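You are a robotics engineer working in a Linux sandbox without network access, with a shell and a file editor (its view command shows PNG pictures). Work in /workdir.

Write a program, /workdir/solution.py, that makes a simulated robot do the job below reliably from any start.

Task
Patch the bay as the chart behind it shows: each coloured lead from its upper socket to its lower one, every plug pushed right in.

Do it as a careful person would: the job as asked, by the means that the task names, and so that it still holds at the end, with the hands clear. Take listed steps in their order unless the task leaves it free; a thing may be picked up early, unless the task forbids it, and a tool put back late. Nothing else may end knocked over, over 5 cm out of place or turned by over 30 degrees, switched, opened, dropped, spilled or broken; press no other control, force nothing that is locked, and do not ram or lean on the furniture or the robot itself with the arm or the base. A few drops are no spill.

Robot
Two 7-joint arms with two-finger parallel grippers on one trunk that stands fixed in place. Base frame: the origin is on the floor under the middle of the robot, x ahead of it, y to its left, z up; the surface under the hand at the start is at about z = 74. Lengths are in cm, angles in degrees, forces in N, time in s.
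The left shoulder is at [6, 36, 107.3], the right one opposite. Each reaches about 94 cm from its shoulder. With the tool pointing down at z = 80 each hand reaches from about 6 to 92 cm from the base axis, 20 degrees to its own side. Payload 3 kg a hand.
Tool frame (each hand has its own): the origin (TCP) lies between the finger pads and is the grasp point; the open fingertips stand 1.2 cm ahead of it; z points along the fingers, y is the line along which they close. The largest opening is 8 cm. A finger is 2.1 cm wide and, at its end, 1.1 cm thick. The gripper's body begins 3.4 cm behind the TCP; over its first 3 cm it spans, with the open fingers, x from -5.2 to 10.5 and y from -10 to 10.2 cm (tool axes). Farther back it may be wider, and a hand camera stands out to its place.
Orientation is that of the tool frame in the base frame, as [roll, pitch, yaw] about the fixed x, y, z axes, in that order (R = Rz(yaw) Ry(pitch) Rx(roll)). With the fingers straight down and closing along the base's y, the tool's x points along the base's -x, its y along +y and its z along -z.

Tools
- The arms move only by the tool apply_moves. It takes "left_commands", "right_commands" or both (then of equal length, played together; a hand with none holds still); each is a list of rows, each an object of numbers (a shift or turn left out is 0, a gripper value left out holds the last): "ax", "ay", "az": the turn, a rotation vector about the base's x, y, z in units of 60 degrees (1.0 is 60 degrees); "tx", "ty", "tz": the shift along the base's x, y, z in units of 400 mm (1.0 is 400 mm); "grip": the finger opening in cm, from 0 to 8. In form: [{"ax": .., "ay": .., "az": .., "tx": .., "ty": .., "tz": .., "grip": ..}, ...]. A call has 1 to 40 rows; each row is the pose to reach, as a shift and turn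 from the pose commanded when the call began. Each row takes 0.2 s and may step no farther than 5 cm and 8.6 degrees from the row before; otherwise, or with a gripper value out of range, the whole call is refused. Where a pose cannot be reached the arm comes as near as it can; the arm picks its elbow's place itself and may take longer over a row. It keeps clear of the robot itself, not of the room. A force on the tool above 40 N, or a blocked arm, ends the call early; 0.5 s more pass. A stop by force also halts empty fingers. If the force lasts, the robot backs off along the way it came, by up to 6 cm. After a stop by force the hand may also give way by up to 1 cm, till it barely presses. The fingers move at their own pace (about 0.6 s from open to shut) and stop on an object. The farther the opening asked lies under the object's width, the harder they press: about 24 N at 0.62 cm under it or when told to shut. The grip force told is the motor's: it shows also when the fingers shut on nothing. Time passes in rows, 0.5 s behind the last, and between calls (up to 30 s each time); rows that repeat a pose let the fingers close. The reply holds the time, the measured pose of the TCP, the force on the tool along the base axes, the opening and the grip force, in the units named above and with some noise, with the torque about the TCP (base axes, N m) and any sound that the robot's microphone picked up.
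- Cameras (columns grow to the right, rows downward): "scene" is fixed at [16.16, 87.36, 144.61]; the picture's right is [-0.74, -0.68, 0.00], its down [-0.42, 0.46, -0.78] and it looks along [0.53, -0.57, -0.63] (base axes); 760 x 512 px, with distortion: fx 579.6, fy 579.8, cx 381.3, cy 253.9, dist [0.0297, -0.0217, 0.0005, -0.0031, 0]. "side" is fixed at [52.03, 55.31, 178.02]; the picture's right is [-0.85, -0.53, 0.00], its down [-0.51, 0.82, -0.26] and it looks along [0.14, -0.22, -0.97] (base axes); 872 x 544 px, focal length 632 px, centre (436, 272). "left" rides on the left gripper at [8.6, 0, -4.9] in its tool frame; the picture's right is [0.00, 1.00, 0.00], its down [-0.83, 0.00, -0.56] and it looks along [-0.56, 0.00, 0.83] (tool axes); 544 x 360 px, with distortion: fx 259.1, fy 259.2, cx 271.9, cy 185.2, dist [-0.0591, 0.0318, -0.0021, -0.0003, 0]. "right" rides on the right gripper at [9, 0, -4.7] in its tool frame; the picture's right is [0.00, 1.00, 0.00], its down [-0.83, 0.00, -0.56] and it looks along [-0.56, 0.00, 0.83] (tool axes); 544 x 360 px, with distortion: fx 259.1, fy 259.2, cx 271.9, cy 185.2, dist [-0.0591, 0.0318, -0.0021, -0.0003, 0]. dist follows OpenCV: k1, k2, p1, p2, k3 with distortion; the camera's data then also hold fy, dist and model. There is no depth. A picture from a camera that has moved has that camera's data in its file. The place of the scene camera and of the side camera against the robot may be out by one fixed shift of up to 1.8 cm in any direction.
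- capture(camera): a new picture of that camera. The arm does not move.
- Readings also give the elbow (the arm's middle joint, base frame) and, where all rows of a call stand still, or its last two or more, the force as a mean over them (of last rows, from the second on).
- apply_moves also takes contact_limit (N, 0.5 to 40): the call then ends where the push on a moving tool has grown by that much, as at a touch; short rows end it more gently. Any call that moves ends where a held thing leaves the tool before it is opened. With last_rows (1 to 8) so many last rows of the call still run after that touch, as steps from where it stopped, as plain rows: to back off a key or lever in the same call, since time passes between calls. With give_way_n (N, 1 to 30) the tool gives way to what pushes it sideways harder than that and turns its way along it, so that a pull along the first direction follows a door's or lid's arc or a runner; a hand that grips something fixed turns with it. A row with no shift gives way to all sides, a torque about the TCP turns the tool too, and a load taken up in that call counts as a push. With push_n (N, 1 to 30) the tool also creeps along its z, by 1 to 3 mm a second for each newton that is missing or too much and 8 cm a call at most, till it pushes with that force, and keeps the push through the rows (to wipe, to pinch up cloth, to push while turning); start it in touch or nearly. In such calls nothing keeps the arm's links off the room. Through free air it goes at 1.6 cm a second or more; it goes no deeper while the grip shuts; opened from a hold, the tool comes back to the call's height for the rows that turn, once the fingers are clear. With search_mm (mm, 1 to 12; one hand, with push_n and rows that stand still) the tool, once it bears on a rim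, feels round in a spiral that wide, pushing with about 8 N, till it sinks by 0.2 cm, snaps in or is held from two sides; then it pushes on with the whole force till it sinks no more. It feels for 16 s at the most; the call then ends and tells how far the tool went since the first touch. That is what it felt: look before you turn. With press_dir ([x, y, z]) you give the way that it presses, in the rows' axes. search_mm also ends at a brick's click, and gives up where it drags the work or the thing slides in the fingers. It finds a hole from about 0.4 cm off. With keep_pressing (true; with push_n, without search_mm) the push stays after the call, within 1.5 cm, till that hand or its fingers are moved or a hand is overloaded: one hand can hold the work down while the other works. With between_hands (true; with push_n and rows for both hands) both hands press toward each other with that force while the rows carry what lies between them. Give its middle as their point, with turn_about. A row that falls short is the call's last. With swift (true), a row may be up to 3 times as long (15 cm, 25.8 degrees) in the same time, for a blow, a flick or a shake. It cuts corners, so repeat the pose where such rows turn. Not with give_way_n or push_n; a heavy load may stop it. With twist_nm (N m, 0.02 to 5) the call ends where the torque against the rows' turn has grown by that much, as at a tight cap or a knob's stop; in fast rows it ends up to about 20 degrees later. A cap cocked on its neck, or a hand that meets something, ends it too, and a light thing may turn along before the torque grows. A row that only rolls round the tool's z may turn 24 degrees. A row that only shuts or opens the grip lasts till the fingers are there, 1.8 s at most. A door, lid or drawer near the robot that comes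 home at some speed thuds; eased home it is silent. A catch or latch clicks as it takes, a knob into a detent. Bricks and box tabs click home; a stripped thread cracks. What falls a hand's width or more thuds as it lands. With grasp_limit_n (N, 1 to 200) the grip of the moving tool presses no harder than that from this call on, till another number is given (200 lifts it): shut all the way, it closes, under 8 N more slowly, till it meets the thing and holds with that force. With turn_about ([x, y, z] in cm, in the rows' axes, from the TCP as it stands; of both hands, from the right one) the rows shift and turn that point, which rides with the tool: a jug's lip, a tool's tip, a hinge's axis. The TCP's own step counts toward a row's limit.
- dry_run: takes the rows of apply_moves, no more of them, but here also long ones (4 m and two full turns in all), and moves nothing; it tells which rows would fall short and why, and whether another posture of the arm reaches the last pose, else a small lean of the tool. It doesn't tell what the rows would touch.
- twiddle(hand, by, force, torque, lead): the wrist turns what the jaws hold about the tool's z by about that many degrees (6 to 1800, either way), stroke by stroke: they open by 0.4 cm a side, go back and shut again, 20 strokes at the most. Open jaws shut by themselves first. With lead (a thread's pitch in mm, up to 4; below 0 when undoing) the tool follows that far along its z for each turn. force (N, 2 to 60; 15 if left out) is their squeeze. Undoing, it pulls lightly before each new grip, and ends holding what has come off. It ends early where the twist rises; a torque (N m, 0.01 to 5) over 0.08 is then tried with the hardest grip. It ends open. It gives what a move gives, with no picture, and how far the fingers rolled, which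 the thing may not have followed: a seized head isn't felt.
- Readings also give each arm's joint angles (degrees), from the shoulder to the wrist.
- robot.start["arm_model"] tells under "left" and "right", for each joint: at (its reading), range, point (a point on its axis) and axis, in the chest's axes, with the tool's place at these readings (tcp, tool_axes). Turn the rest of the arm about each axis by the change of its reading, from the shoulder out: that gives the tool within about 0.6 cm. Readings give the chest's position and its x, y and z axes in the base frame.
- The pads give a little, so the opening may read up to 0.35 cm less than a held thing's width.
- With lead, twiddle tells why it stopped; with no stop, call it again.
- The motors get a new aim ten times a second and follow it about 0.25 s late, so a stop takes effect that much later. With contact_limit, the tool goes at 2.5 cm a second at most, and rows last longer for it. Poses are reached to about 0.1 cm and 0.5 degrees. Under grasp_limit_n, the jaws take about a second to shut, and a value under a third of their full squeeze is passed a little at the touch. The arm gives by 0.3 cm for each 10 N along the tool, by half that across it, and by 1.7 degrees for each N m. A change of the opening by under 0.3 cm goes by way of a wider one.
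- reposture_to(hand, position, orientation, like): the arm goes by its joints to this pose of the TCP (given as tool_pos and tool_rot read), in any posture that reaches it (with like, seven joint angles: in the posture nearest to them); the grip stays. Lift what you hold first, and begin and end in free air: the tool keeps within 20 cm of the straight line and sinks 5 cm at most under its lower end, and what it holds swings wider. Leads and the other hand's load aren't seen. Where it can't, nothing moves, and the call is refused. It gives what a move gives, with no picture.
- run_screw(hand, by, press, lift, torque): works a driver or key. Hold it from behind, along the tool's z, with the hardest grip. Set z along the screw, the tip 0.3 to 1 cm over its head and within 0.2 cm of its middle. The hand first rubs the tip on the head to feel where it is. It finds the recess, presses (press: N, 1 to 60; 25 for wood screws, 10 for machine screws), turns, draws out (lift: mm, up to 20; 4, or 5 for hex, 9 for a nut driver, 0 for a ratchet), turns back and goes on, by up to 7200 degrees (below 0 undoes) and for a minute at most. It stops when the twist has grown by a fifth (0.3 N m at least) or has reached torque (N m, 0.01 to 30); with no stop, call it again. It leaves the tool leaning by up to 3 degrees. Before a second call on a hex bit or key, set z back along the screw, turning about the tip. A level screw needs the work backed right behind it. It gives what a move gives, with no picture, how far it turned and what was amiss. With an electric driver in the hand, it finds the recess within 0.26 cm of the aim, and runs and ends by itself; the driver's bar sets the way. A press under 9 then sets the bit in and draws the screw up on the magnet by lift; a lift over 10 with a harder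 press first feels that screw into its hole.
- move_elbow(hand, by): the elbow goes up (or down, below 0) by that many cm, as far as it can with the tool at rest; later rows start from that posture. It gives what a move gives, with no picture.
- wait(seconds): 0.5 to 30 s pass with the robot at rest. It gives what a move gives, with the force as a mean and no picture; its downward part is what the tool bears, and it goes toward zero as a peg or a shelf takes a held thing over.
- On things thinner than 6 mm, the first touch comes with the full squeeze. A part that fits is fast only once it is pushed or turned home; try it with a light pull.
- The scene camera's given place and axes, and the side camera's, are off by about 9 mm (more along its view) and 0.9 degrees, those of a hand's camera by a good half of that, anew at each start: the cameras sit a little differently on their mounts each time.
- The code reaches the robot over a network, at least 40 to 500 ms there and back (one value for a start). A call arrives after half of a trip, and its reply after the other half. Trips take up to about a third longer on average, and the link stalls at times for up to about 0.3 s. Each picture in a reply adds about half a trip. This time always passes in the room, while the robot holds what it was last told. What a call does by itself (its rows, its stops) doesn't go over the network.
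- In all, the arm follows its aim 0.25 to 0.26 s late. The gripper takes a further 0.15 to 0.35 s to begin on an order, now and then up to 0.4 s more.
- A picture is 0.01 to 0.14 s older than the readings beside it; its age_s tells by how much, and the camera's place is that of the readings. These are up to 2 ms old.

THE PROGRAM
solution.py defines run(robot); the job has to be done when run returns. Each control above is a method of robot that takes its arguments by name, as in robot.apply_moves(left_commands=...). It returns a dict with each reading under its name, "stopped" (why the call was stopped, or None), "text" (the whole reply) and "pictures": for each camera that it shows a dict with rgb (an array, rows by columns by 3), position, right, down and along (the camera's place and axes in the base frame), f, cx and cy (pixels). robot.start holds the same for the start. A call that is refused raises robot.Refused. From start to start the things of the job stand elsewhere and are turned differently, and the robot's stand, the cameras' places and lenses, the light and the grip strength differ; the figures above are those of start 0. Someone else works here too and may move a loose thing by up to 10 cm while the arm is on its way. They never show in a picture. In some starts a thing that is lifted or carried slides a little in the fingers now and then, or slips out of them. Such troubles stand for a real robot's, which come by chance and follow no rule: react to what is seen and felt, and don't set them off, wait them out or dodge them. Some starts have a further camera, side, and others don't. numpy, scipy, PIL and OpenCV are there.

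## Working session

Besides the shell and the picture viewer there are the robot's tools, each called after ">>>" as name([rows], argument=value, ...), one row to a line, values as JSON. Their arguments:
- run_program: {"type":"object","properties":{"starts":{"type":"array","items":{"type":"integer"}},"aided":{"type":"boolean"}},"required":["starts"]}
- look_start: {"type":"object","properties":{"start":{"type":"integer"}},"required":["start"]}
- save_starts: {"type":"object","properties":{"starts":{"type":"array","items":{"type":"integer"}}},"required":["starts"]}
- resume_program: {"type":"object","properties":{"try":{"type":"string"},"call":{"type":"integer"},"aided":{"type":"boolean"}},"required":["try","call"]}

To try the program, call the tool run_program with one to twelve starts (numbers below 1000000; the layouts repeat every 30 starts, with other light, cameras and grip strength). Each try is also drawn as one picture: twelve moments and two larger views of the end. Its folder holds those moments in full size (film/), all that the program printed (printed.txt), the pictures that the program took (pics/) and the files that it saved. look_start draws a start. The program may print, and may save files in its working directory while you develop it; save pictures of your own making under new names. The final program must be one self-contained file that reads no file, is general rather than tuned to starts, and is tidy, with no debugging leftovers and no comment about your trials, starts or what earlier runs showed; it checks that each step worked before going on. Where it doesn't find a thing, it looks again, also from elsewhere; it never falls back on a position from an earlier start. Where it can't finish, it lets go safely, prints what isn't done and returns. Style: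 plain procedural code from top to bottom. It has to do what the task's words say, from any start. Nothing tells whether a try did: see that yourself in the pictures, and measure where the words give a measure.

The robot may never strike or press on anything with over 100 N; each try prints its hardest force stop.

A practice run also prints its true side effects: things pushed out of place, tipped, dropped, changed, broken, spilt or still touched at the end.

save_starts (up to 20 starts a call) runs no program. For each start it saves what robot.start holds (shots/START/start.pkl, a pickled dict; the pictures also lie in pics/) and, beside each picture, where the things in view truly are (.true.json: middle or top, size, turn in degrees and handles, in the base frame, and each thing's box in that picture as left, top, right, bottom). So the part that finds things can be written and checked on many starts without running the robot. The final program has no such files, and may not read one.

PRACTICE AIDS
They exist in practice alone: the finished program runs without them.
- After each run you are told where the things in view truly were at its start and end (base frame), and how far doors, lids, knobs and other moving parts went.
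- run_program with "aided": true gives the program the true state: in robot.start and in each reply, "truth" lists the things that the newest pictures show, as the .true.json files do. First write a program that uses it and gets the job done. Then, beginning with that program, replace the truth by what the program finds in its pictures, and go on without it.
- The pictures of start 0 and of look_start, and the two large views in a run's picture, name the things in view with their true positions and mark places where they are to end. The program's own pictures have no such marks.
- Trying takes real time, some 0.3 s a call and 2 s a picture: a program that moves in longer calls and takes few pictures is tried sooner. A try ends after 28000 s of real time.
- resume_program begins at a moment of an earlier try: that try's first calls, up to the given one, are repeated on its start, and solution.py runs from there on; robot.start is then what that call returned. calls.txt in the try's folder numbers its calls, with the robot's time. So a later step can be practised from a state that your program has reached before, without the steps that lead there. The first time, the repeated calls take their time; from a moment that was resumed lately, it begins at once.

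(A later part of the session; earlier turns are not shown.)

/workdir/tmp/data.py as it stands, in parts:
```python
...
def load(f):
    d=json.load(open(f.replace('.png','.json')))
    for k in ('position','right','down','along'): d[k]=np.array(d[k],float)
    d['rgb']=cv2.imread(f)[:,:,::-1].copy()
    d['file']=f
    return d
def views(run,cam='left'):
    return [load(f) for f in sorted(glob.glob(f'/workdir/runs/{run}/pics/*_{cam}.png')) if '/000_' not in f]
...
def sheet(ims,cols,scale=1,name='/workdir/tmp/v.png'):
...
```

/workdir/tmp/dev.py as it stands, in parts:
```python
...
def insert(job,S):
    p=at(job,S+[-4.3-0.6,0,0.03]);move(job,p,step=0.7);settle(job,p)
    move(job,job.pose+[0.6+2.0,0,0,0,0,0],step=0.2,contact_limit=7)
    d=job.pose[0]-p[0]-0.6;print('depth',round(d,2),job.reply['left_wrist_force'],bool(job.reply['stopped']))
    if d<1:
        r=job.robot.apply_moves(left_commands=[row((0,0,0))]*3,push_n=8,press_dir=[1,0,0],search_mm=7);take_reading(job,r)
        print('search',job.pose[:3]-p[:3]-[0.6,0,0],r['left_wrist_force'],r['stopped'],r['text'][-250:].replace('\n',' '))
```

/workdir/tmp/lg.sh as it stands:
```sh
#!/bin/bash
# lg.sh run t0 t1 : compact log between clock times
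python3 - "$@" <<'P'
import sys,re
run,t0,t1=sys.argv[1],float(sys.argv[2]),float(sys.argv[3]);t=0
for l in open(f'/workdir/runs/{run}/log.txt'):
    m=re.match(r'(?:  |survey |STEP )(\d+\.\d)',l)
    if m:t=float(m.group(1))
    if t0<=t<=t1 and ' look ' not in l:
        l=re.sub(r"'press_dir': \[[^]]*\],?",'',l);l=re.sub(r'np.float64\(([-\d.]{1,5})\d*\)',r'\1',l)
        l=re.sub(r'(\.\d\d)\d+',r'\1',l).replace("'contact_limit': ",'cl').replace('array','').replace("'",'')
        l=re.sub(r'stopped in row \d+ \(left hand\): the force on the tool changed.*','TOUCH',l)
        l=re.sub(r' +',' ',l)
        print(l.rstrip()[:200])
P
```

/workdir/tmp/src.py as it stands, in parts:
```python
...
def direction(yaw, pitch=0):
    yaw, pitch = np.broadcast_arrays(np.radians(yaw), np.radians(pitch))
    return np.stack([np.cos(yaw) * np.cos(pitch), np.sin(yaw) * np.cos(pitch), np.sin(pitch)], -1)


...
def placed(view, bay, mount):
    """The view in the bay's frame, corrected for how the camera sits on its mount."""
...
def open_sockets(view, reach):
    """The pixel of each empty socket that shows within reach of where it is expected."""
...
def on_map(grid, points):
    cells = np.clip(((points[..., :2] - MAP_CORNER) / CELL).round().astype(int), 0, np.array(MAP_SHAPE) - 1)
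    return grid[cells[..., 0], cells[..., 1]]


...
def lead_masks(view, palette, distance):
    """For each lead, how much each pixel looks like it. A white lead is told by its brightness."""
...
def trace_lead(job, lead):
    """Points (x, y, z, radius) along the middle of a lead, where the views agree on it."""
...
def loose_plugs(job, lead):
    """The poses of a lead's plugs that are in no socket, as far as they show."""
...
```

View /workdir/tmp/v.png

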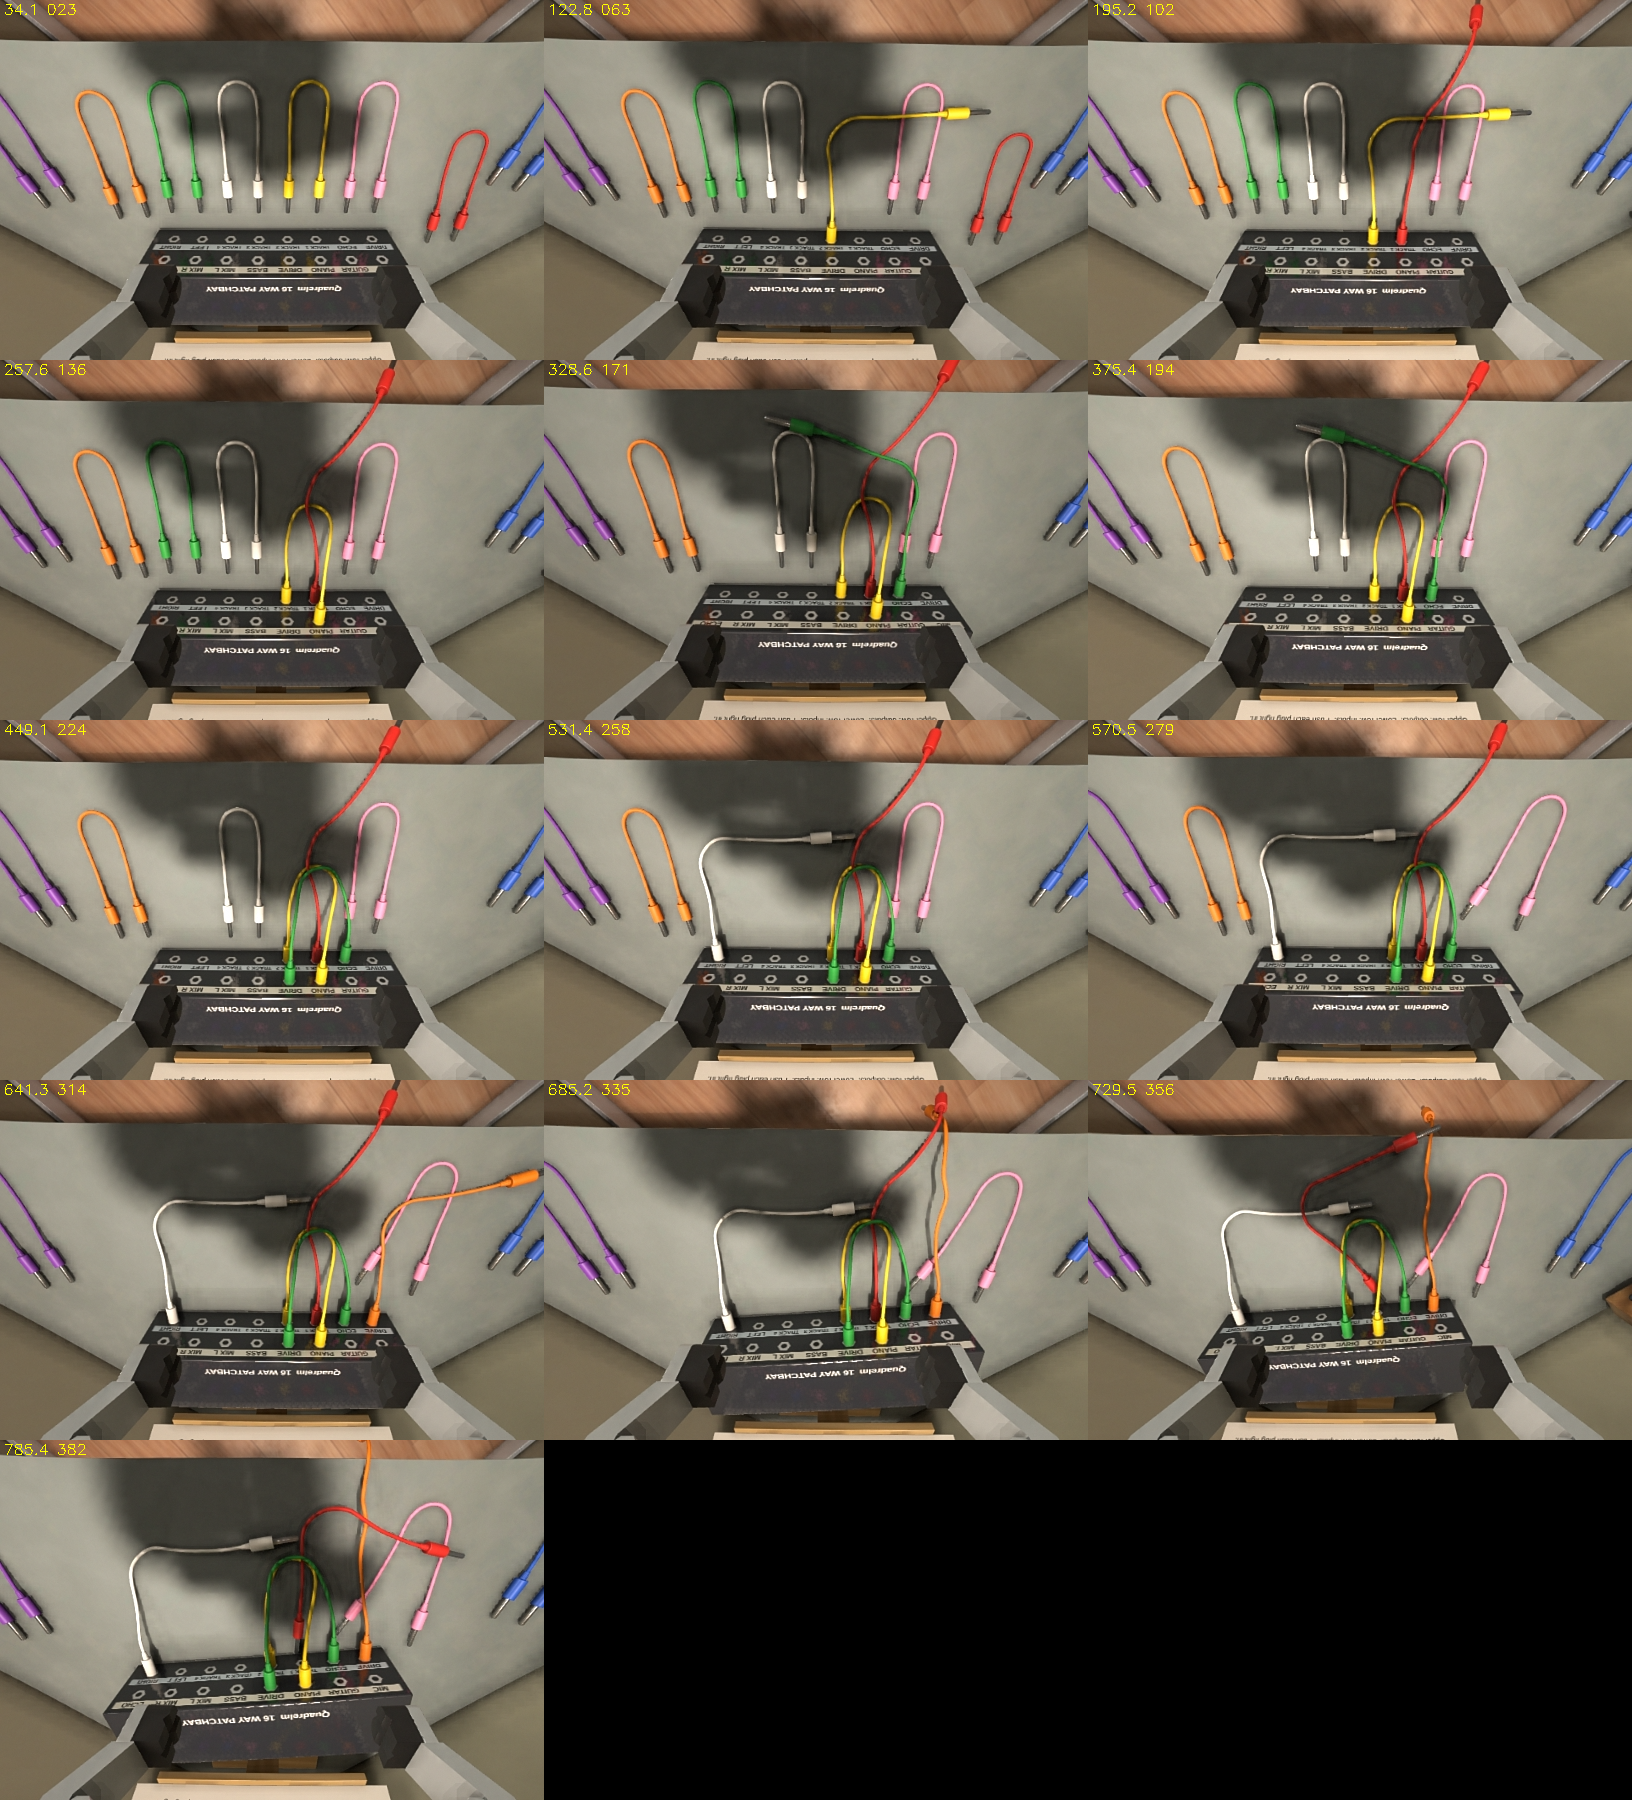

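```bash
cd /workdir && grep -v "^  [0-9]" runs/014_start3/log.txt | grep -v "^   plug\|option\|^   out" | cut -c1-170 | sed -e 's/np.float64//' -e 's/  */ /g' | head -150; python3 tmp/sv.py 014_start3 0 1480 2 5 380
```

```text
cal [83.11 35.23 74.06 -0.21 0.03 -0.35 -0.04 -0.66 0.16 0.77] [16, 16, 15, 15, 14] 0.5479734233806255
survey 37.3 unseen [] emptied set() [151, 215, 153, 173, 153, 184, 214, 210]
STEP 37.3 socket 3 lead 2 half []
 close [-8.47 2.15 0.7 -7.21 0.07] [-0.03 -0. -0. -1.41 -0.05] 0.93
 pin [ 2.39 0.04 0.07 0.16 -0.5 ]
 home 3 0.09 True
RESULT True
survey 126.0 unseen [] emptied set() [159, 235, 173, 163, 162, 197, 225, 207]
STEP 126.0 socket 2 lead 0 half []
 close [-7.58 19.31 0.68 -1.48 0.01] [-0.02 -0.01 -0.07 -1.73 -0.26] 0.95
 pin [ 2.03 0.06 0.01 0.76 -0.5 ]
 home 2 0.09 True
RESULT True
survey 199.7 unseen [] emptied set() [138, 290, 159, 157, 160, 177, 202, 156]
STEP 199.7 socket 10 lead 2 half []
 close [-20.44 16.35 0.8 106.93 -0.36] [-0.01 0.01 -0.08 -0.17 0.07] 0.97
 pin [ 1.7 0.08 0.07 0.21 -0.7 ]
 home 10 0.08 True
RESULT True
survey 262.1 unseen [] emptied set() [138, 238, 148, 158, 152, 163, 240, 181]
STEP 262.1 socket 1 lead 3 half []
 close [ -7.53 -10.79 0.69 -0.95 -0.13] [-0.06 0.01 -0.02 -0.78 -0.32] 0.95
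 pin [ 1.75 0.29 0.29 -0.95 -0.73]
 home 1 0.28 True
RESULT True
survey 342.0 unseen [] emptied set() [133, 255, 156, 182, 153, 177, 259, 179]
STEP 342.0 socket 11 lead 3 half []
 close [ -19.62 -4.34 0.76 -103.75 -0.12] [ 0.01 0.04 0.06 -0.92 -0.08] 0.84
 pin [ 1.93 0.08 -0. 0.35 0. ]
 home 11 0.08 True
RESULT True
survey 403.4 unseen [] emptied set() [150, 274, 200, 172, 156, 169, 241, 192]
STEP 403.4 socket 7 lead 6 half []
 close [-7.41 -6.61 0.58 -1.65 -2.78] [ 0.05 -0.04 -0.11 -1.11 -2.46] 0.65
 pin [ 2.16 0.11 -0.2 0.05 -2.08]
 home 7 -0.03 True
RESULT True
survey 474.3 unseen [] emptied set() [140, 263, 205, 176, 141, 171, 249, 190]
STEP 474.3 socket 4 lead 7 half []
 close [-7.57 15. 0.73 0.76 2.11] [-0.06 0.02 -0.01 1.5 1.96] 0.95
 pin [ 1.97 0.01 0.01 0.81 -1. ]
 home 4 0.06 True
RESULT True
survey 543.3 unseen [] emptied set() [131, 248, 192, 178, 148, 170, 226, 188]
STEP 543.3 socket 15 lead 7 half []
 close [-19.71 -15.7 0.82 -92.18 -5.15] [-0. 0.01 -0.07 -0.27 -1.96] 0.9
 pin [ 1.86 0.13 -0.02 0.02 -1.75]
 home 15 -0.08 True
RESULT True
survey 611.2 unseen [] emptied set() [140, 241, 218, 187, 156, 157, 243, 150]
STEP 611.2 socket 0 lead 1 half []
 close [ -7.4 -23.69 0.68 2.07 1.06] [ 0.01 -0.01 0.01 1.25 0.67] 0.96
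 pin [ 2.19 0.13 0.11 0.28 -0.16]
 home 0 0.04 True
RESULT True
survey 698.4 unseen [] emptied set() [156, 301, 203, 187, 129, 177, 242, 162]
STEP 698.4 socket 8 lead 0 half []
 cable namespace(cost=(34.83521758621631), pose=array([-19.12, 24.77, 1.25, 112.47, 0. ]), opening=2, plug=array([-21.24, 29.91, 0.43, 112.47, 0. ]
 park [-21.24 29.91 0.43 112.47 0. ] [-18.36 11.66 1.7 95.44 0. ]
RESULT False
survey 749.5 unseen [] emptied set() [136, 288, 232, 172, 171, 185, 235, 166]
STEP 749.5 socket 8 lead 0 half []
 cable None
RESULT False
survey 765.9 unseen [] emptied set() [125, 271, 229, 153, 157, 179, 225, 138]
STEP 765.9 socket 8 lead 0 half []
 cable None
RESULT False
survey 781.6 unseen [] emptied set() [138, 272, 206, 180, 164, 180, 192, 156]
STEP 781.6 socket 8 lead 0 half []
 cable namespace(cost=(3.692751029535195), pose=array([-23.74, 9.01, 1.5 , -32.55, 0. ]), opening=2, plug=array([-25.94, 10.42, 1.1 , 147.45, 0. ]
 park [-25.94 10.42 1.1 147.45 0. ] [-20.1 -3.46 1.71 68.07 0.4 ]
RESULT False
survey 824.8 unseen [] emptied set() [150, 272, 221, 140, 155, 174, 197, 144]
STEP 824.8 socket 8 lead 0 half []
 close [ -21.36 -8.81 0.7 -100.76 -0.09] [-0. -0.01 -0.11 -0.3 0.69] 0.89
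 pin [ 2.49 0.18 0.09 -0.09 -0.59]
 home 8 -0.19 True
RESULT True
survey 905.1 unseen [] emptied set() [170, 337, 231, 155, 147, 167, 263, 145]
STEP 905.1 socket 9 lead 1 half []
 close [-21.7 21.92 0.87 112.74 -0.3 ] [ 0.01 0.01 0.03 0.29 -0.26] 0.93
 pin [ 2.02 0.13 0.18 0.18 -0.3 ]
 home 9 -0.79 True
RESULT False
survey 971.4 unseen [] emptied set() [179, 348, 258, 156, 120, 172, 233, 139]
STEP 971.4 socket 9 lead 1 half [9]
 home 9 -1.12 False
RESULT False
survey 1010.4 unseen [] emptied {9} [149, 323, 222, 134, 126, 178, 223, 136]
STEP 1010.4 socket 9 lead 1 half []
 close [-3.31 10.67 7.07 -4.38 1.15] [ 0.31 -0.06 -0.65 -1.52 -6.02] 0.93
 pin [ 3.57 0.02 1.57 0.56 -7.45]
 park [-6.79 10.54 8.57 0.55 0. ] [-18.97 28.57 1.86 100. 9.6 ]
RESULT False
survey 1073.0 unseen [] emptied set() [159, 307, 175, 154, 129, 177, 241, 146]
STEP 1073.0 socket 9 lead 1 half []
 close [-17.05 26.54 0.7 48.89 0.02] [-0.02 -0. -0. 0.32 -0.45] 0.93
 pin [ 2.58 0.24 0.1 -0.04 -0.29]
 home 9 -0.39 True
RESULT True
survey 1151.0 unseen [] emptied set() [144, 368, 258, 134, 155, 164, 230, 141]
STEP 1151.0 socket 5 lead 4 half []
 close [-6.97 32.02 0.7 15.68 1.24] [-0.01 0. -0.05 -1.45 0.72] 0.96
 pin [ 2.28 0.26 0.02 -0.62 -0.5 ]
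 home 5 -0.26 True
RESULT True
survey 1227.5 unseen [6, 12] emptied set() [158, 391, 250, 138, 197, 184, 241, 139]
STEP 1227.5 socket 12 lead 4 half []
 close [-17.1 -20.38 0.74 -89.2 -0.02] [-0.01 0.01 0.01 -1.17 0.11] 0.84
 pin [ 2.23 0.14 0.06 0.79 -0.8 ]
 home 12 -0.32 True
RESULT True
survey 1290.2 unseen [6] emptied set() [161, 362, 237, 147, 151, 181, 263, 145]
STEP 1290.2 socket 6 lead 5 half []
 close [ -8.05 -30.24 0.67 -13.53 0.18] [ 0.02 0.01 -0.03 1.23 0.19] 0.94
 pin [ 1.86 0.35 0.16 -1.73 0.4 ]
 home 6 -0.02 False
RESULT True
survey 1365.5 unseen [13, 14] emptied set() [175, 367, 228, 138, 148, 217, 237, 142]
STEP 1365.5 socket 13 lead 5 half []
 close [ -19.79 -24.25 0.7 -108.62 -0.03] [-0. 0.01 0. -1.78 -0.08] 0.88
 pin [ 3.09 0.06 0.04 1.21 -1.1 ]
 home 13 -0.47 True
RESULT False
survey 1441.5 unseen [14] emptied set() [158, 325, 238, 120, 149, 208, 214, 131]
STEP 1441.5 socket 13 lead 5 half [13]
 home 13 -0.49 False
RESULT False
survey 1477.8 unseen [14] emptied set() [175, 375, 231, 139, 172, 215, 248, 148]
STEP 1477.8 socket 13 lead 5 half [13]
 home 13 -0.5 False
RESULT False
survey 1517.6 unseen [14] emptied set() [177, 384, 206, 139, 158, 209, 227, 140]
STEP 1517.6 socket 13 lead 5 half [13]
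 home 13 -0.55 False
RESULT False
survey 1554.8 unseen [14] emptied set() [178, 383, 251, 131, 150, 211, 238, 129]
STEP 1554.8 socket 13 lead 5 half [13]
 home 13 -0.53 False
RESULT False
survey 1591.4 unseen [14] emptied set() [161, 383, 239, 145, 153, 194, 236, 133]
STEP 1591.4 socket 13 lead 5 half [13]
 home 13 -0.53 False
RESULT False
survey 1627.8 unseen [14] emptied set() [181, 377, 227, 151, 160, 195, 257, 136]
STEP 1627.8 socket 13 lead 5 half [13]
 home 13 -0.53 False
RESULT False
survey 1668.0 unseen [14] emptied set() [177, 363, 229, 130, 140, 189, 236, 139]
```

View /workdir/tmp/v.png

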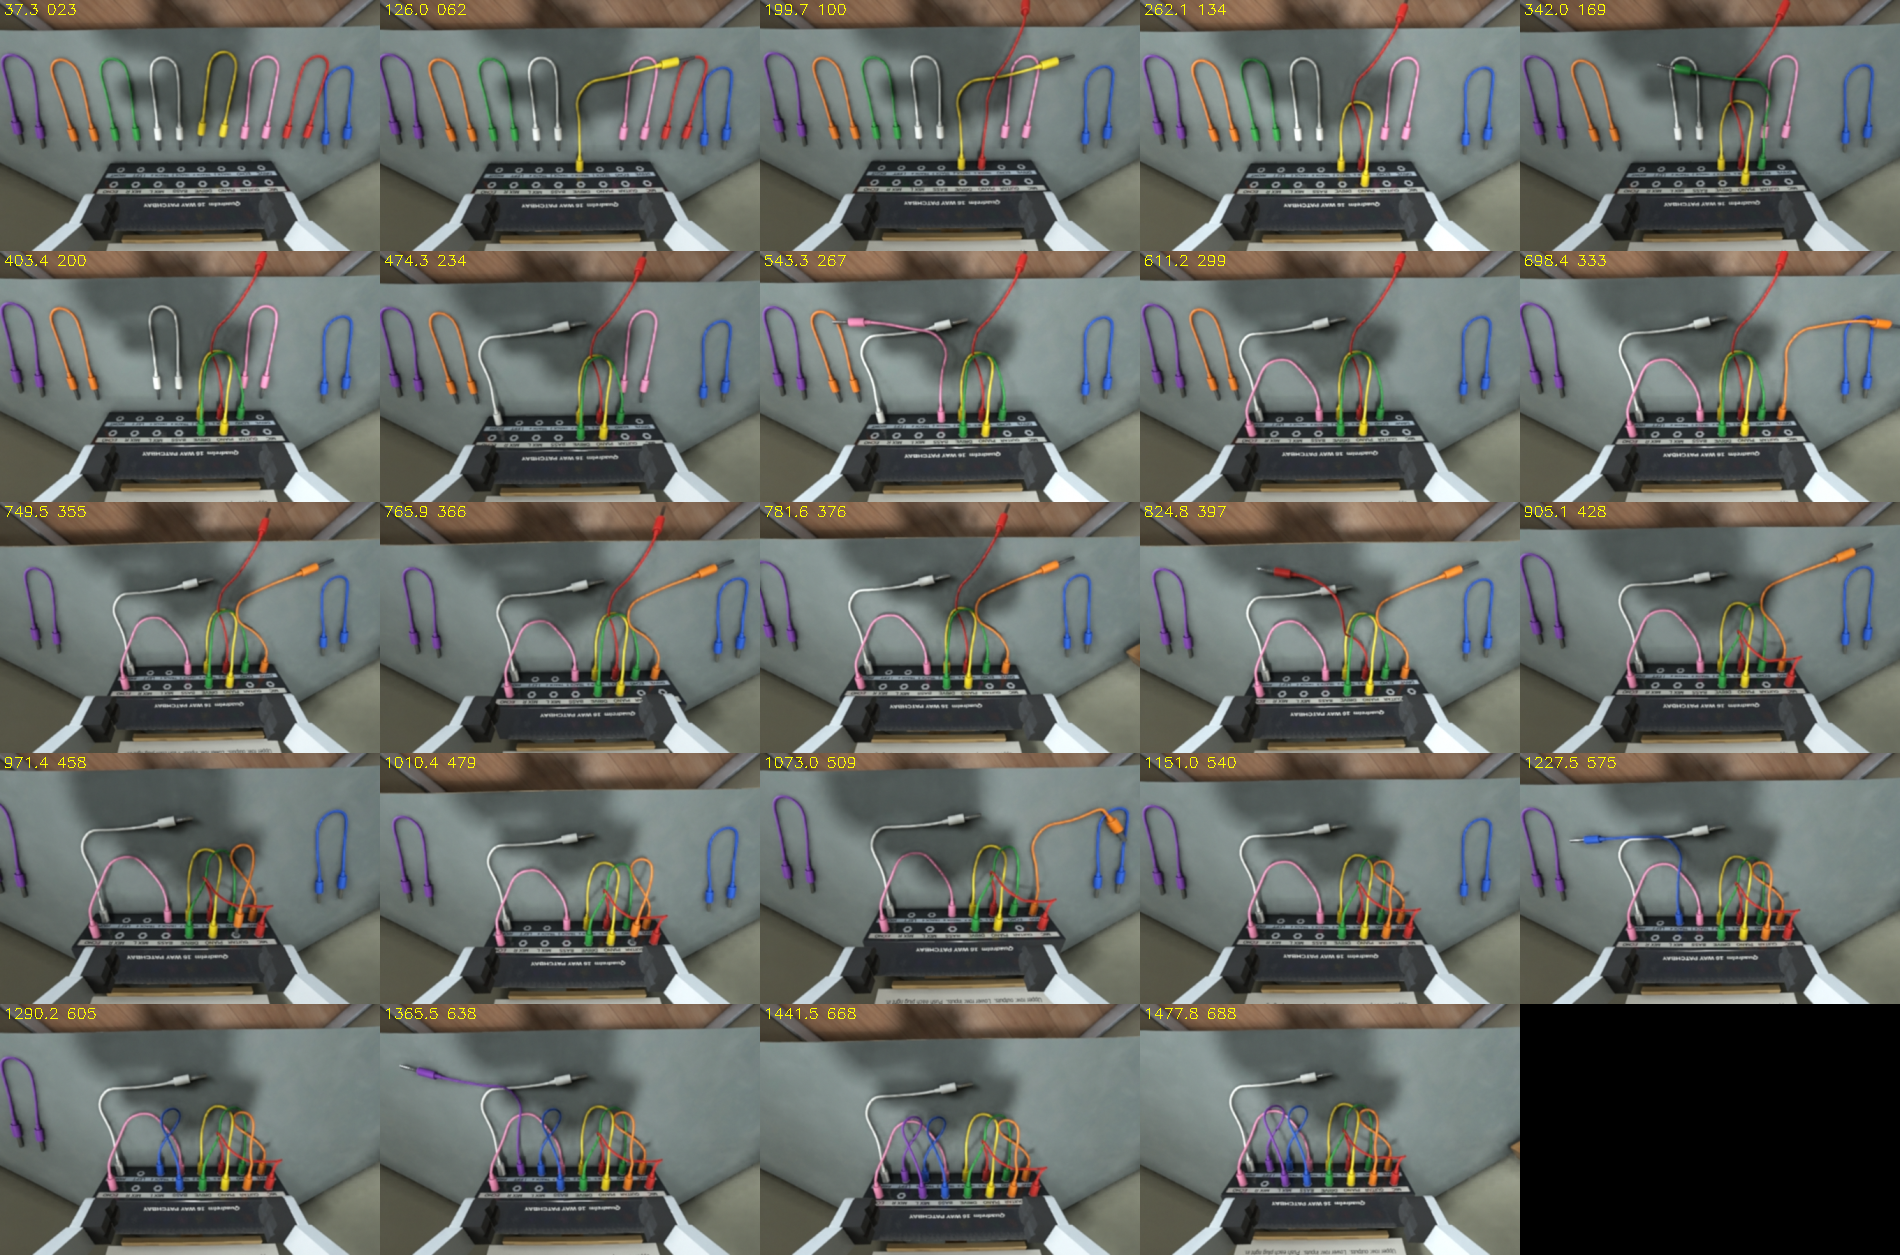

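```bash
cd /workdir && ls -l --time-style=full-iso runs/014_start3/job0*.pkl runs/014_start3/log.txt runs/014_start0/log.txt runs/014_start0/job022.pkl runs/014_start0/job3288.pkl runs/014_start3/job2026.pkl | cut -c30-; tmp/lg.sh 014_start3 850 1012 | grep -v " plug \| out "; echo ...;  tmp/lg.sh 014_start3 1700 1770 | grep -v " out "
```

```text
87 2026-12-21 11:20:13.380000478 +0000 runs/014_start0/job022.pkl
55 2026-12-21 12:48:06.820303123 +0000 runs/014_start0/job3288.pkl
80 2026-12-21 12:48:36.910067073 +0000 runs/014_start0/log.txt
87 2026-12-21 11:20:15.468392980 +0000 runs/014_start3/job025.pkl
51 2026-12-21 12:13:31.761891533 +0000 runs/014_start3/job2026.pkl
67 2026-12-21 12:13:47.926681785 +0000 runs/014_start3/log.txt
 854.2 move carry_plug [-8.87 14.6 11.12 -0.26 8.2 ] [0.4, -1.2, 0.0] 1.26 41.4
 857.0 move feel [-6.18 14.83 7.92 0.29 7.8 ] [-0.1, 0.0, -1.0] 1.26 41.0 {cl6}
 858.5 move feel [-5.49 14.67 7.82 -0.2 7.8 ] [0.6, 0.0, 0.1] 1.26 41.0 {cl6}
 879.7 start_pin fill [-2.45 14.88 7.87 -0.09 7.31] [-9.2, -0.4, -2.8] 1.26 41.0 {push_n: 8, search_mm: 8}
 pin [ 2.49 0.18 0.09 -0.09 -0.59]
 881.4 set_grip fill [-2.45 14.88 7.87 0.01 7.31] [0.2, -0.8, -1.2] 2.24 0.0
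 884.3 move feel [-5.63 14.71 7.91 -0.05 27. ] [0.7, -0.1, 0.7] 2.12 2.4 {cl6}
 885.6 set_grip push_home [-5.62 14.71 7.9 -0.05 27. ] [-0.1, 0.4, 0.6] 0.9 0.4
 889.2 move feel [-3.83 14.87 7.46 0.12 26.5 ] [-1.3, 0.6, -0.5] 0.89 0.1 {cl24} TOUCH
 home 8 -0.19 True
 890.7 move push_home [-5.61 14.69 7.53 0.02 26.8 ] [5.5, -0.3, 0.1] 0.89 0.0
 892.6 set_grip push_home [-5.44 14.7 7.57 0.02 26.9 ] [3.1, -0.6, 1.1] 2.21 0.0
RESULT True
 894.8 move withdraw [-9.21 14.83 21.76 0. 26.5 ] [-0.6, -0.7, -0.9] 2.21 0.0
survey 905.1 unseen [] emptied set() [170, 337, 231, 155, 147, 167, 263, 145]
STEP 905.1 socket 9 lead 1 half []
 option {cost: 0.0, pose: ([-21.51, 21.45, 1.63, 112.45, 7.96]), opening: 3, style: (8, 0, 0.5, 0.55), plug: ([-21.7 , 21.91, 0.84, 112.45, -0.04]), extra: 0, side: 0}
 919.8 move hover [-19.03 -4.76 24.02 112.24 7.8 ] [0.1, -0.3, 0.1] 2.95 0.1
 922.2 move hover [-21.43 21.25 22.06 112.51 7.9 ] [-0.8, -0.3, -0.2] 2.95 0.1
 925.6 move hover [-21.63 21.57 5.68 112.5 8. ] [0.1, -0.1, 0.3] 2.95 0.2
 close [-21.7 21.92 0.87 112.74 -0.3 ] [ 0.01 0.01 0.03 0.29 -0.26] 0.93
 929.9 move feel [-21.5 21.49 1.59 112.6 8. ] [0.6, 0.5, 0.0] 2.95 0.1 {cl5}
 931.2 set_grip take_plug [-21.49 21.49 1.6 112.6 8. ] [0.4, 0.5, -0.1] 1.24 41.7
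 936.0 move carry_plug [-8.68 10.46 11.22 0.41 8.3 ] [-1.0, -1.0, 0.0] 1.24 41.2
 938.9 move feel [-5.88 10.48 7.74 -0.49 8.3 ] [-0.2, 0.1, 0.4] 1.24 41.2 {cl6}
 940.1 move feel [-5.25 10.46 7.67 0.01 8.2 ] [0.2, 0.5, 0.6] 1.24 41.3 {cl6}
 946.0 start_pin fill [-2.77 10.63 7.9 0.18 8. ] [0.1, 0.2, -0.4] 1.24 41.1 {push_n: 8, search_mm: 8} stopped in row 3 (left hand): it sank and bears again, or is held from two sides; the commanded po
 pin [ 2.02 0.13 0.18 0.18 -0.3 ]
 947.6 set_grip fill [-2.77 10.63 7.9 0.18 8. ] [0.5, -0.1, 0.1] 2.15 0.0
 950.0 move feel [-5.99 10.61 7.66 0.08 26.8 ] [0.4, 0.1, 0.3] 2.15 0.2 {cl6}
 951.2 set_grip push_home [-6.01 10.64 7.63 0.18 26.8 ] [-0.6, 0.5, -0.3] 0.9 1.4
 955.1 move feel [-3.23 10.63 7.69 0.1 26.7 ] [-13.7, 3.3, 0.8] 1.27 27.4 {cl24} snap
 home 9 -0.79 True
 956.8 move push_home [-5.36 10.54 7.74 0.25 27.2 ] [-0.2, 2.1, -0.4] 1.27 27.9 pop
 958.0 set_grip push_home [-5.43 10.44 7.62 -0.35 27.1 ] [-0.5, 0.2, -0.8] 2.14 0.0
RESULT False
 960.1 move withdraw [-9.01 10.31 21.96 -0.28 26.9 ] [1.0, -0.4, -1.0] 2.14 0.0
survey 971.4 unseen [] emptied set() [179, 348, 258, 156, 120, 172, 233, 139]
STEP 971.4 socket 9 lead 1 half [9]
 979.9 move hover [-6.97 10.4 22.05 0.06 26.9 ] [-1.2, -0.6, -0.6] 2.22 0.0
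 983.9 move feel [-6.49 10.68 16.04 0.06 26.9 ] [0.3, -0.3, -0.9] 2.22 0.0 {cl6}
 985.1 move hover [-6.53 10.42 14.1 0.16 26.9 ] [0.4, -0.3, 0.1] 2.22 0.1
 989.2 move feel [-6.6 10.65 7.56 0.08 27.3 ] [1.3, -0.4, 1.0] 2.22 0.0 {cl6}
 990.2 move feel [-5.99 10.45 7.58 -0.44 26.9 ] [0.1, -0.9, 0.1] 2.22 0.0 {cl6}
 991.3 set_grip push_home [-6. 10.47 7.58 -0.44 26.9 ] [0.1, 0.2, 0.3] 0.9 0.3
 995.1 move feel [-2.9 10.62 8.09 0.4 27. ] [-5.2, -0.8, 7.6] 0.98 4.1 {cl24}
 home 9 -1.12 False
 996.8 move push_home [-5.06 10.57 7.92 0.55 27.1 ] [-2.3, 1.3, 2.4] 0.87 0.8 stopped in row 5 (left hand): the held thing left the tool; the commanded pose is now the measured one
 997.8 set_grip push_home [-5.04 10.5 7.91 0.55 27.1 ] [-0.2, -0.4, 0.3] 2.17 0.1
RESULT False
 1000.0 move withdraw [-9. 10.55 22.11 0.47 27. ] [0.6, -0.5, -0.2] 2.17 0.1
survey 1010.4 unseen [] emptied {9} [149, 323, 222, 134, 126, 178, 223, 136]
STEP 1010.4 socket 9 lead 1 half []
 option {cost: 0.87, pose: ([-4.23, 10.75, 8.55, -2.86, 24.18]), opening: 3, style: (17, 0, 0.5, 0.55), plug: ([-3.62, 10.72, 7.72, -2.86, 7.18]), extra: 0, side: 0}
...
survey 1705.0 unseen [14] emptied set() [176, 380, 226, 116, 155, 205, 243, 148]
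 plug 6 [-18.3 -1.33 0.77 101.57 0.03] 0.8
 plug 6 [ -1.2 0.01 6.42 -83.85 -5.72] 0.75
 plug 6 [-0.55 4.24 5.53 95.56 0.86] 0.59
 plug 6 [-0.91 -4.45 5.84 89.12 0.91] 0.55
 plug 6 [-1.34 4.18 6.33 94.76 0.38] 0.53
STEP 1705.0 socket 14 lead 6 half []
 option {cost: 0.0, pose: ([-18.2 , -1.82, 1.55, 101.57, 8.03]), opening: 3, style: (8, 0, 0.5, 0.55), plug: ([-18.3 , -1.33, 0.77, 101.57, 0.03]), extra: 0, side: 0}
 1715.1 move hover [-18.2 -1.64 21.83 101.48 8.1 ] [0.7, 1.2, 0.0] 2.98 0.1
 1717.5 move hover [-18.48 -1.92 5.35 101.41 8. ] [-0.1, 0.3, -0.3] 2.98 0.1
 close [-18.28 -1.32 0.7 100.24 -0.4 ] [ 0.02 0.01 -0.07 -1.33 -0.44] 0.78
 1721.6 move feel [-18.05 -1.87 1.59 100.33 8. ] [0.0, -0.4, 0.4] 2.98 0.0 {cl5}
 1722.8 set_grip take_plug [-18.04 -1.86 1.6 100.41 8. ] [-0.1, 0.0, 0.5] 1.25 41.1
 1727.3 move carry_plug [ -8.81 -10.51 11.31 -0. 8.4 ] [0.6, 0.4, -0.2] 1.25 40.7
 1730.1 move feel [ -6.15 -10.44 8.06 0.01 7.6 ] [0.0, -0.5, -0.1] 1.25 40.9 {cl6}
 1731.6 move feel [ -5.42 -10.55 7.81 0.07 8. ] [0.3, 0.1, -0.5] 1.25 41.8 {cl6}
 1753.8 start_pin fill [ -1.81 -10.45 7.88 0.65 7.31] [-5.5, 0.2, -0.2] 1.25 41.9 {push_n: 8, search_mm: 8}
 pin [ 3.07 0.05 -0.02 0.65 -0.69]
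 1755.8 set_grip fill [ -1.81 -10.45 7.88 0.56 7.31] [-0.2, 0.7, 0.4] 2.15 0.0
 1758.8 move feel [ -5.81 -10.38 7.84 0.11 27.2 ] [0.4, 0.3, -0.5] 2.15 0.1 {cl6}
 1760.0 set_grip push_home [ -5.81 -10.39 7.83 0.11 27.2 ] [0.2, -0.2, 0.3] 0.92 0.1
 1763.7 move feel [ -3.42 -10.5 7.52 0.26 26.6 ] [-18.9, 1.7, 1.3] 0.93 0.7 {cl24} snap
 home 14 -0.6 True
 1765.3 move push_home [ -5.26 -10.58 7.58 0.11 27.2 ] [-0.4, -0.8, 0.6] 0.89 0.0
 1766.5 set_grip push_home [ -5.21 -10.63 7.57 0.11 27.2 ] [0.6, 0.3, -0.5] 2.21 0.0
RESULT False
 1768.6 move withdraw [ -8.85 -10.55 21.98 0.11 27.2 ] [0.1, 0.0, 0.6] 2.21 0.1
```

```bash
cd /workdir && tmp/lg.sh 014_start3 295 330 | grep -v " plug \| out "; tmp/lg.sh 014_start3 1335 1430 | grep -v " plug \| out "; grep -h "start_pin fill" runs/014_start3/log.txt | sed -e 's/.*search_mm.: 8}//' | sort | uniq -c
```

```text
 297.1 move carry_lead [-6.43 10.45 10.77 -0.09 26.1 ] [-1.0, -0.3, 0.1] 1.22 41.0
 300.7 move feel [-6.88 10.56 3.7 0.06 26.1 ] [0.0, -0.6, -0.3] 1.22 41.2 {cl6}
 302.4 move feel [-5.74 10.48 3.8 -0.04 26.1 ] [0.2, 0.2, 0.2] 1.22 40.9 {cl6}
 317.9 start_pin fill [-3.62 10.79 4.1 -0.95 25.27] [-1.1, -0.6, -3.4] 1.23 40.8 {push_n: 8, search_mm: 8} stopped in row 3 (left hand): it sank and bears again, or is held from two sides; the command
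 pin [ 1.75 0.29 0.29 -0.95 -0.73]
 319.5 set_grip fill [-3.63 10.76 4.19 -0.95 25.27] [0.5, -0.4, 0.3] 2.21 0.0
 321.5 move feel [-6.09 10.57 3.46 0.05 26.8 ] [-0.9, 0.4, -0.7] 2.21 0.1 {cl6}
 322.8 set_grip push_home [-6.09 10.55 3.48 0. 26.8 ] [0.2, 0.6, 0.1] 0.83 0.0
 326.3 move feel [-4.3 10.49 3.48 -0.97 27.4 ] [-4.8, 1.7, 2.5] 0.84 0.6 {cl24} TOUCH
 home 1 0.28 True
 327.6 move push_home [-5.76 10.44 3.47 -0.39 27. ] [-1.2, 0.2, -0.4] 0.83 0.1
 329.0 set_grip push_home [-5.76 10.46 3.5 -0.39 27. ] [0.7, -0.7, -0.1] 2.24 0.1
RESULT True
 1341.7 start_pin fill [ -3.78 -10.15 3.73 -1.73 26.3 ] [-0.5, -1.5, 0.2] 1.19 41.2 {push_n: 8, search_mm: 8} stopped in row 3 (left hand): it sank and bears again, or is held from two sides; the comm
 pin [ 1.86 0.35 0.16 -1.73 0.4 ]
 1342.9 set_grip fill [ -3.81 -10.18 3.79 -1.89 26.4 ] [-1.6, -1.9, 2.0] 2.23 0.0
 1344.8 move feel [ -5.97 -10.39 3.42 -0.04 26.8 ] [0.3, 0.9, -0.5] 2.23 0.2 {cl6}
 1346.0 set_grip push_home [ -5.95 -10.39 3.44 0.46 26.8 ] [-0.4, 0.0, -0.5] 0.82 0.1
 1349.7 move feel [ -4. -10.45 3.46 -0.33 27.1 ] [-1.4, -0.5, 1.2] 0.82 0.4 {cl24} TOUCH
 home 6 -0.02 False
 1351.2 move push_home [ -5.63 -10.43 3.36 -0.19 27. ] [0.5, 0.3, 0.3] 0.82 0.0
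 1352.4 set_grip push_home [ -5.67 -10.43 3.33 -0.19 27. ] [0.2, 0.6, 1.0] 2.23 0.1
RESULT True
 1354.9 move withdraw [ -9.09 -10.38 21.9 -0.19 27. ] [-0.8, 0.1, -0.5] 2.23 0.1
survey 1365.5 unseen [13, 14] emptied set() [175, 367, 228, 138, 148, 217, 237, 142]
STEP 1365.5 socket 13 lead 5 half []
 option {cost: 0.0, pose: ([ -19.64, -23.78, 1.49, -106.84, 8.06]), opening: 3, style: (8, 0, 0.5, 0.55), plug: ([ -19.78, -24.26, 0.7 , -106.84, 0.06]), extra: 0, side: 0}
 1375.7 move hover [ -18.28 0.36 24.41 -106.51 7.6 ] [0.1, 0.4, -0.2] 3.0 0.0
 1377.7 move hover [ -19.84 -23.78 21.95 -106.89 8.3 ] [0.6, 0.7, -0.2] 3.0 0.1
 1380.2 move hover [ -19.6 -23.66 5.21 -106.95 8. ] [-0.7, -0.2, 0.0] 3.0 0.1
 close [ -19.79 -24.25 0.7 -108.62 -0.03] [-0. 0.01 0. -1.78 -0.08] 0.88
 1384.1 move feel [ -19.7 -23.74 1.52 -108.47 8. ] [-0.3, -0.7, -0.8] 3.0 0.0 {cl5}
 1385.4 set_grip take_plug [ -19.7 -23.74 1.5 -108.47 8. ] [0.2, 0.0, -0.1] 1.26 40.9
 1390.0 move carry_plug [-8.54 -6.5 11.22 -0.13 8.1 ] [-0.1, 0.1, -0.1] 1.26 40.8
 1392.9 move feel [-6.14 -6.07 7.83 -0.23 8.1 ] [1.2, 0.0, 0.1] 1.26 41.2 {cl6}
 1394.4 move feel [-5.46 -6.3 7.81 0.27 8.1 ] [-1.3, 0.3, -0.1] 1.26 41.3 {cl6}
 1415.2 start_pin fill [-1.73 -6.24 7.84 1.21 6.9 ] [-0.2, 0.8, -1.2] 1.26 40.4 {push_n: 8, search_mm: 8} stopped in row 3 (left hand): it sank and bears again, or is held from two sides; the commande
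 pin [ 3.09 0.06 0.04 1.21 -1.1 ]
 1416.4 set_grip fill [-1.73 -6.24 7.84 1.21 7. ] [0.5, 0.4, 0.6] 2.25 0.2
 1419.3 move feel [-6.03 -6.37 7.63 0.32 26.9 ] [0.1, -0.1, -0.2] 2.25 0.0 {cl6}
 1420.5 set_grip push_home [-6.03 -6.36 7.62 0.32 26.9 ] [-0.1, -0.5, -0.6] 0.9 0.1
 1424.8 move feel [-3.55 -6.25 7.55 0.05 26.4 ] [-6.1, 2.6, 1.3] 0.95 1.1 {cl24} TOUCH
 home 13 -0.47 True
 1426.2 move push_home [-5.74 -6.18 7.59 0.07 26.8 ] [-0.4, 0.6, -0.1] 0.88 0.2
 1427.3 set_grip push_home [-5.74 -6.19 7.61 0.07 26.8 ] [-0.1, -0.6, -0.7] 2.21 0.0
RESULT False
 1429.3 move withdraw [-9.05 -6.36 22.05 0.07 26.8 ] [0.2, 0.4, 0.3] 2.21 0.1
      5   
     13  stopped in row 3 (left hand): it sank and bears again, or is held from two sides; the commanded pose is now the measured one 
```

```bash
cd /workdir && cat > tmp/off.py <<'E'
# offline helpers: rebuild a survey from a run's pictures
import sys,glob,os,json,pickle,re,numpy as np,cv2
sys.path.insert(0,'/workdir/tmp')
from types import SimpleNamespace
from data import load,sheet
import src
from src import *
src.LOG=lambda *a:None
def surveys(run):
    d=f'/workdir/runs/{run}'
    calls={int(l.split()[0]):(float(l.split()[1]),l.split()[3]) for l in open(d+'/calls.txt')}
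    pics=sorted(glob.glob(d+'/pics/*_left.png'),key=lambda f:int(os.path.basename(f).split('_')[0]))[1:]
    caps=[t for n,(t,k) in sorted(calls.items()) if k=='capture'][-len(pics):]
    T=[float(l.split()[1]) for l in open(d+'/log.txt') if l.startswith('survey')]
    J=sorted(glob.glob(d+'/job*.pkl'),key=lambda f:int(re.findall(r'job(\d+)',f)[0]))
    out=[]
    for t,j in zip(T,J):
        k=max(i for i,c in enumerate(caps) if c<=t+0.6)
        fs=pics[k-4:k+1]
        fs.sort(key=lambda f:-json.load(open(f[:-3]+'json'))['position'][1])
        out.append((t,j,fs))
    return out
def state(run,t):
    t,j,fs=min(surveys(run),key=lambda s:abs(s[0]-t))
    job=SimpleNamespace(**pickle.load(open(j,'rb')))
    job.pictures=[load(f) for f in fs]
    job.views=[placed(p,job.bay,job.mount) for p in job.pictures]
    return job
COL=np.array([(255,0,0),(255,140,0),(255,255,0),(0,200,0),(40,90,255),(150,0,220),(255,255,255),(255,150,200)])
def topmap(job,s=7):
    im=np.full((42*s,110*s,3),40,np.uint8)
    def px(p): return (int((p[1]+55)*s),int((p[0]+34)*s))
    g=np.stack(np.meshgrid(np.arange(42*s)/s-34,np.arange(110*s)/s-55,indexing='ij'),-1)
    try:
        im[on_map(job.table,g)]=75; im[on_map(job.blocked,g)]//=2
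    except Exception:
        im[on_map(job,job.table,g)]=75; im[on_map(job,job.blocked,g)]//=2
    for l,t in enumerate(job.traces):
        for p in t: cv2.circle(im,px(p),1 if p[3]<0.3 else 2,COL[l].tolist(),-1)
    for l,ps in enumerate(getattr(job,'plugs',[])):
        for p in ps: cv2.arrowedLine(im,px(p),px(p[:3]+4.3*direction(p[3])),(0,255,255),1)
    return im
E
cat > tmp/t5.py <<'E'
from off import *
import time
ims=[]
for run,t in (('014_start0',641),('014_start3',698)):
    job=state(run,t);print(job.palette)
    t0=time.time();masks=[lead_masks(v,job.palette,33) for v in job.views];t1=time.time()
    job.maps=[list(zip(job.views,m)) for m in zip(*masks)]
    job.traces=[trace_lead(job,l) for l in range(8)];t2=time.time()
    e=[open_sockets(v,0.4) for v in job.views];t3=time.time()
    job.plugs=[loose_plugs(job,l) for l in range(8)];t4=time.time()
    print(t1-t0,t2-t1,t3-t2,t4-t3)
    ims+=[job.views[1]['rgb'],np.tensordot(np.array(masks[1]),COL,(0,0)),topmap(job)]
sheet(ims,3)
E
cd tmp && python3 t5.py
```

```text
[[  1.81   0.77 196.1 ]
 [ 27.14   0.87 231.48]
 [ 51.34   0.87 232.94]
 [128.86   0.64 153.59]
 [223.93   0.74 203.74]
 [273.01   0.62 177.15]
 [  0.     0.   229.35]
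 [331.2    0.4  234.6 ]]
1.3256890773773193 0.7605714797973633 1.0491716861724854 6.7561047077178955
[[  1.67   0.79 186.04]
 [ 27.62   0.88 223.96]
 [ 51.14   0.88 215.82]
 [130.62   0.68 143.62]
 [223.33   0.76 178.85]
 [272.     0.63 156.62]
 [  0.     0.   202.73]
 [332.85   0.42 213.07]]
1.2421355247497559 0.7801313400268555 1.09368896484375 8.446195840835571
```

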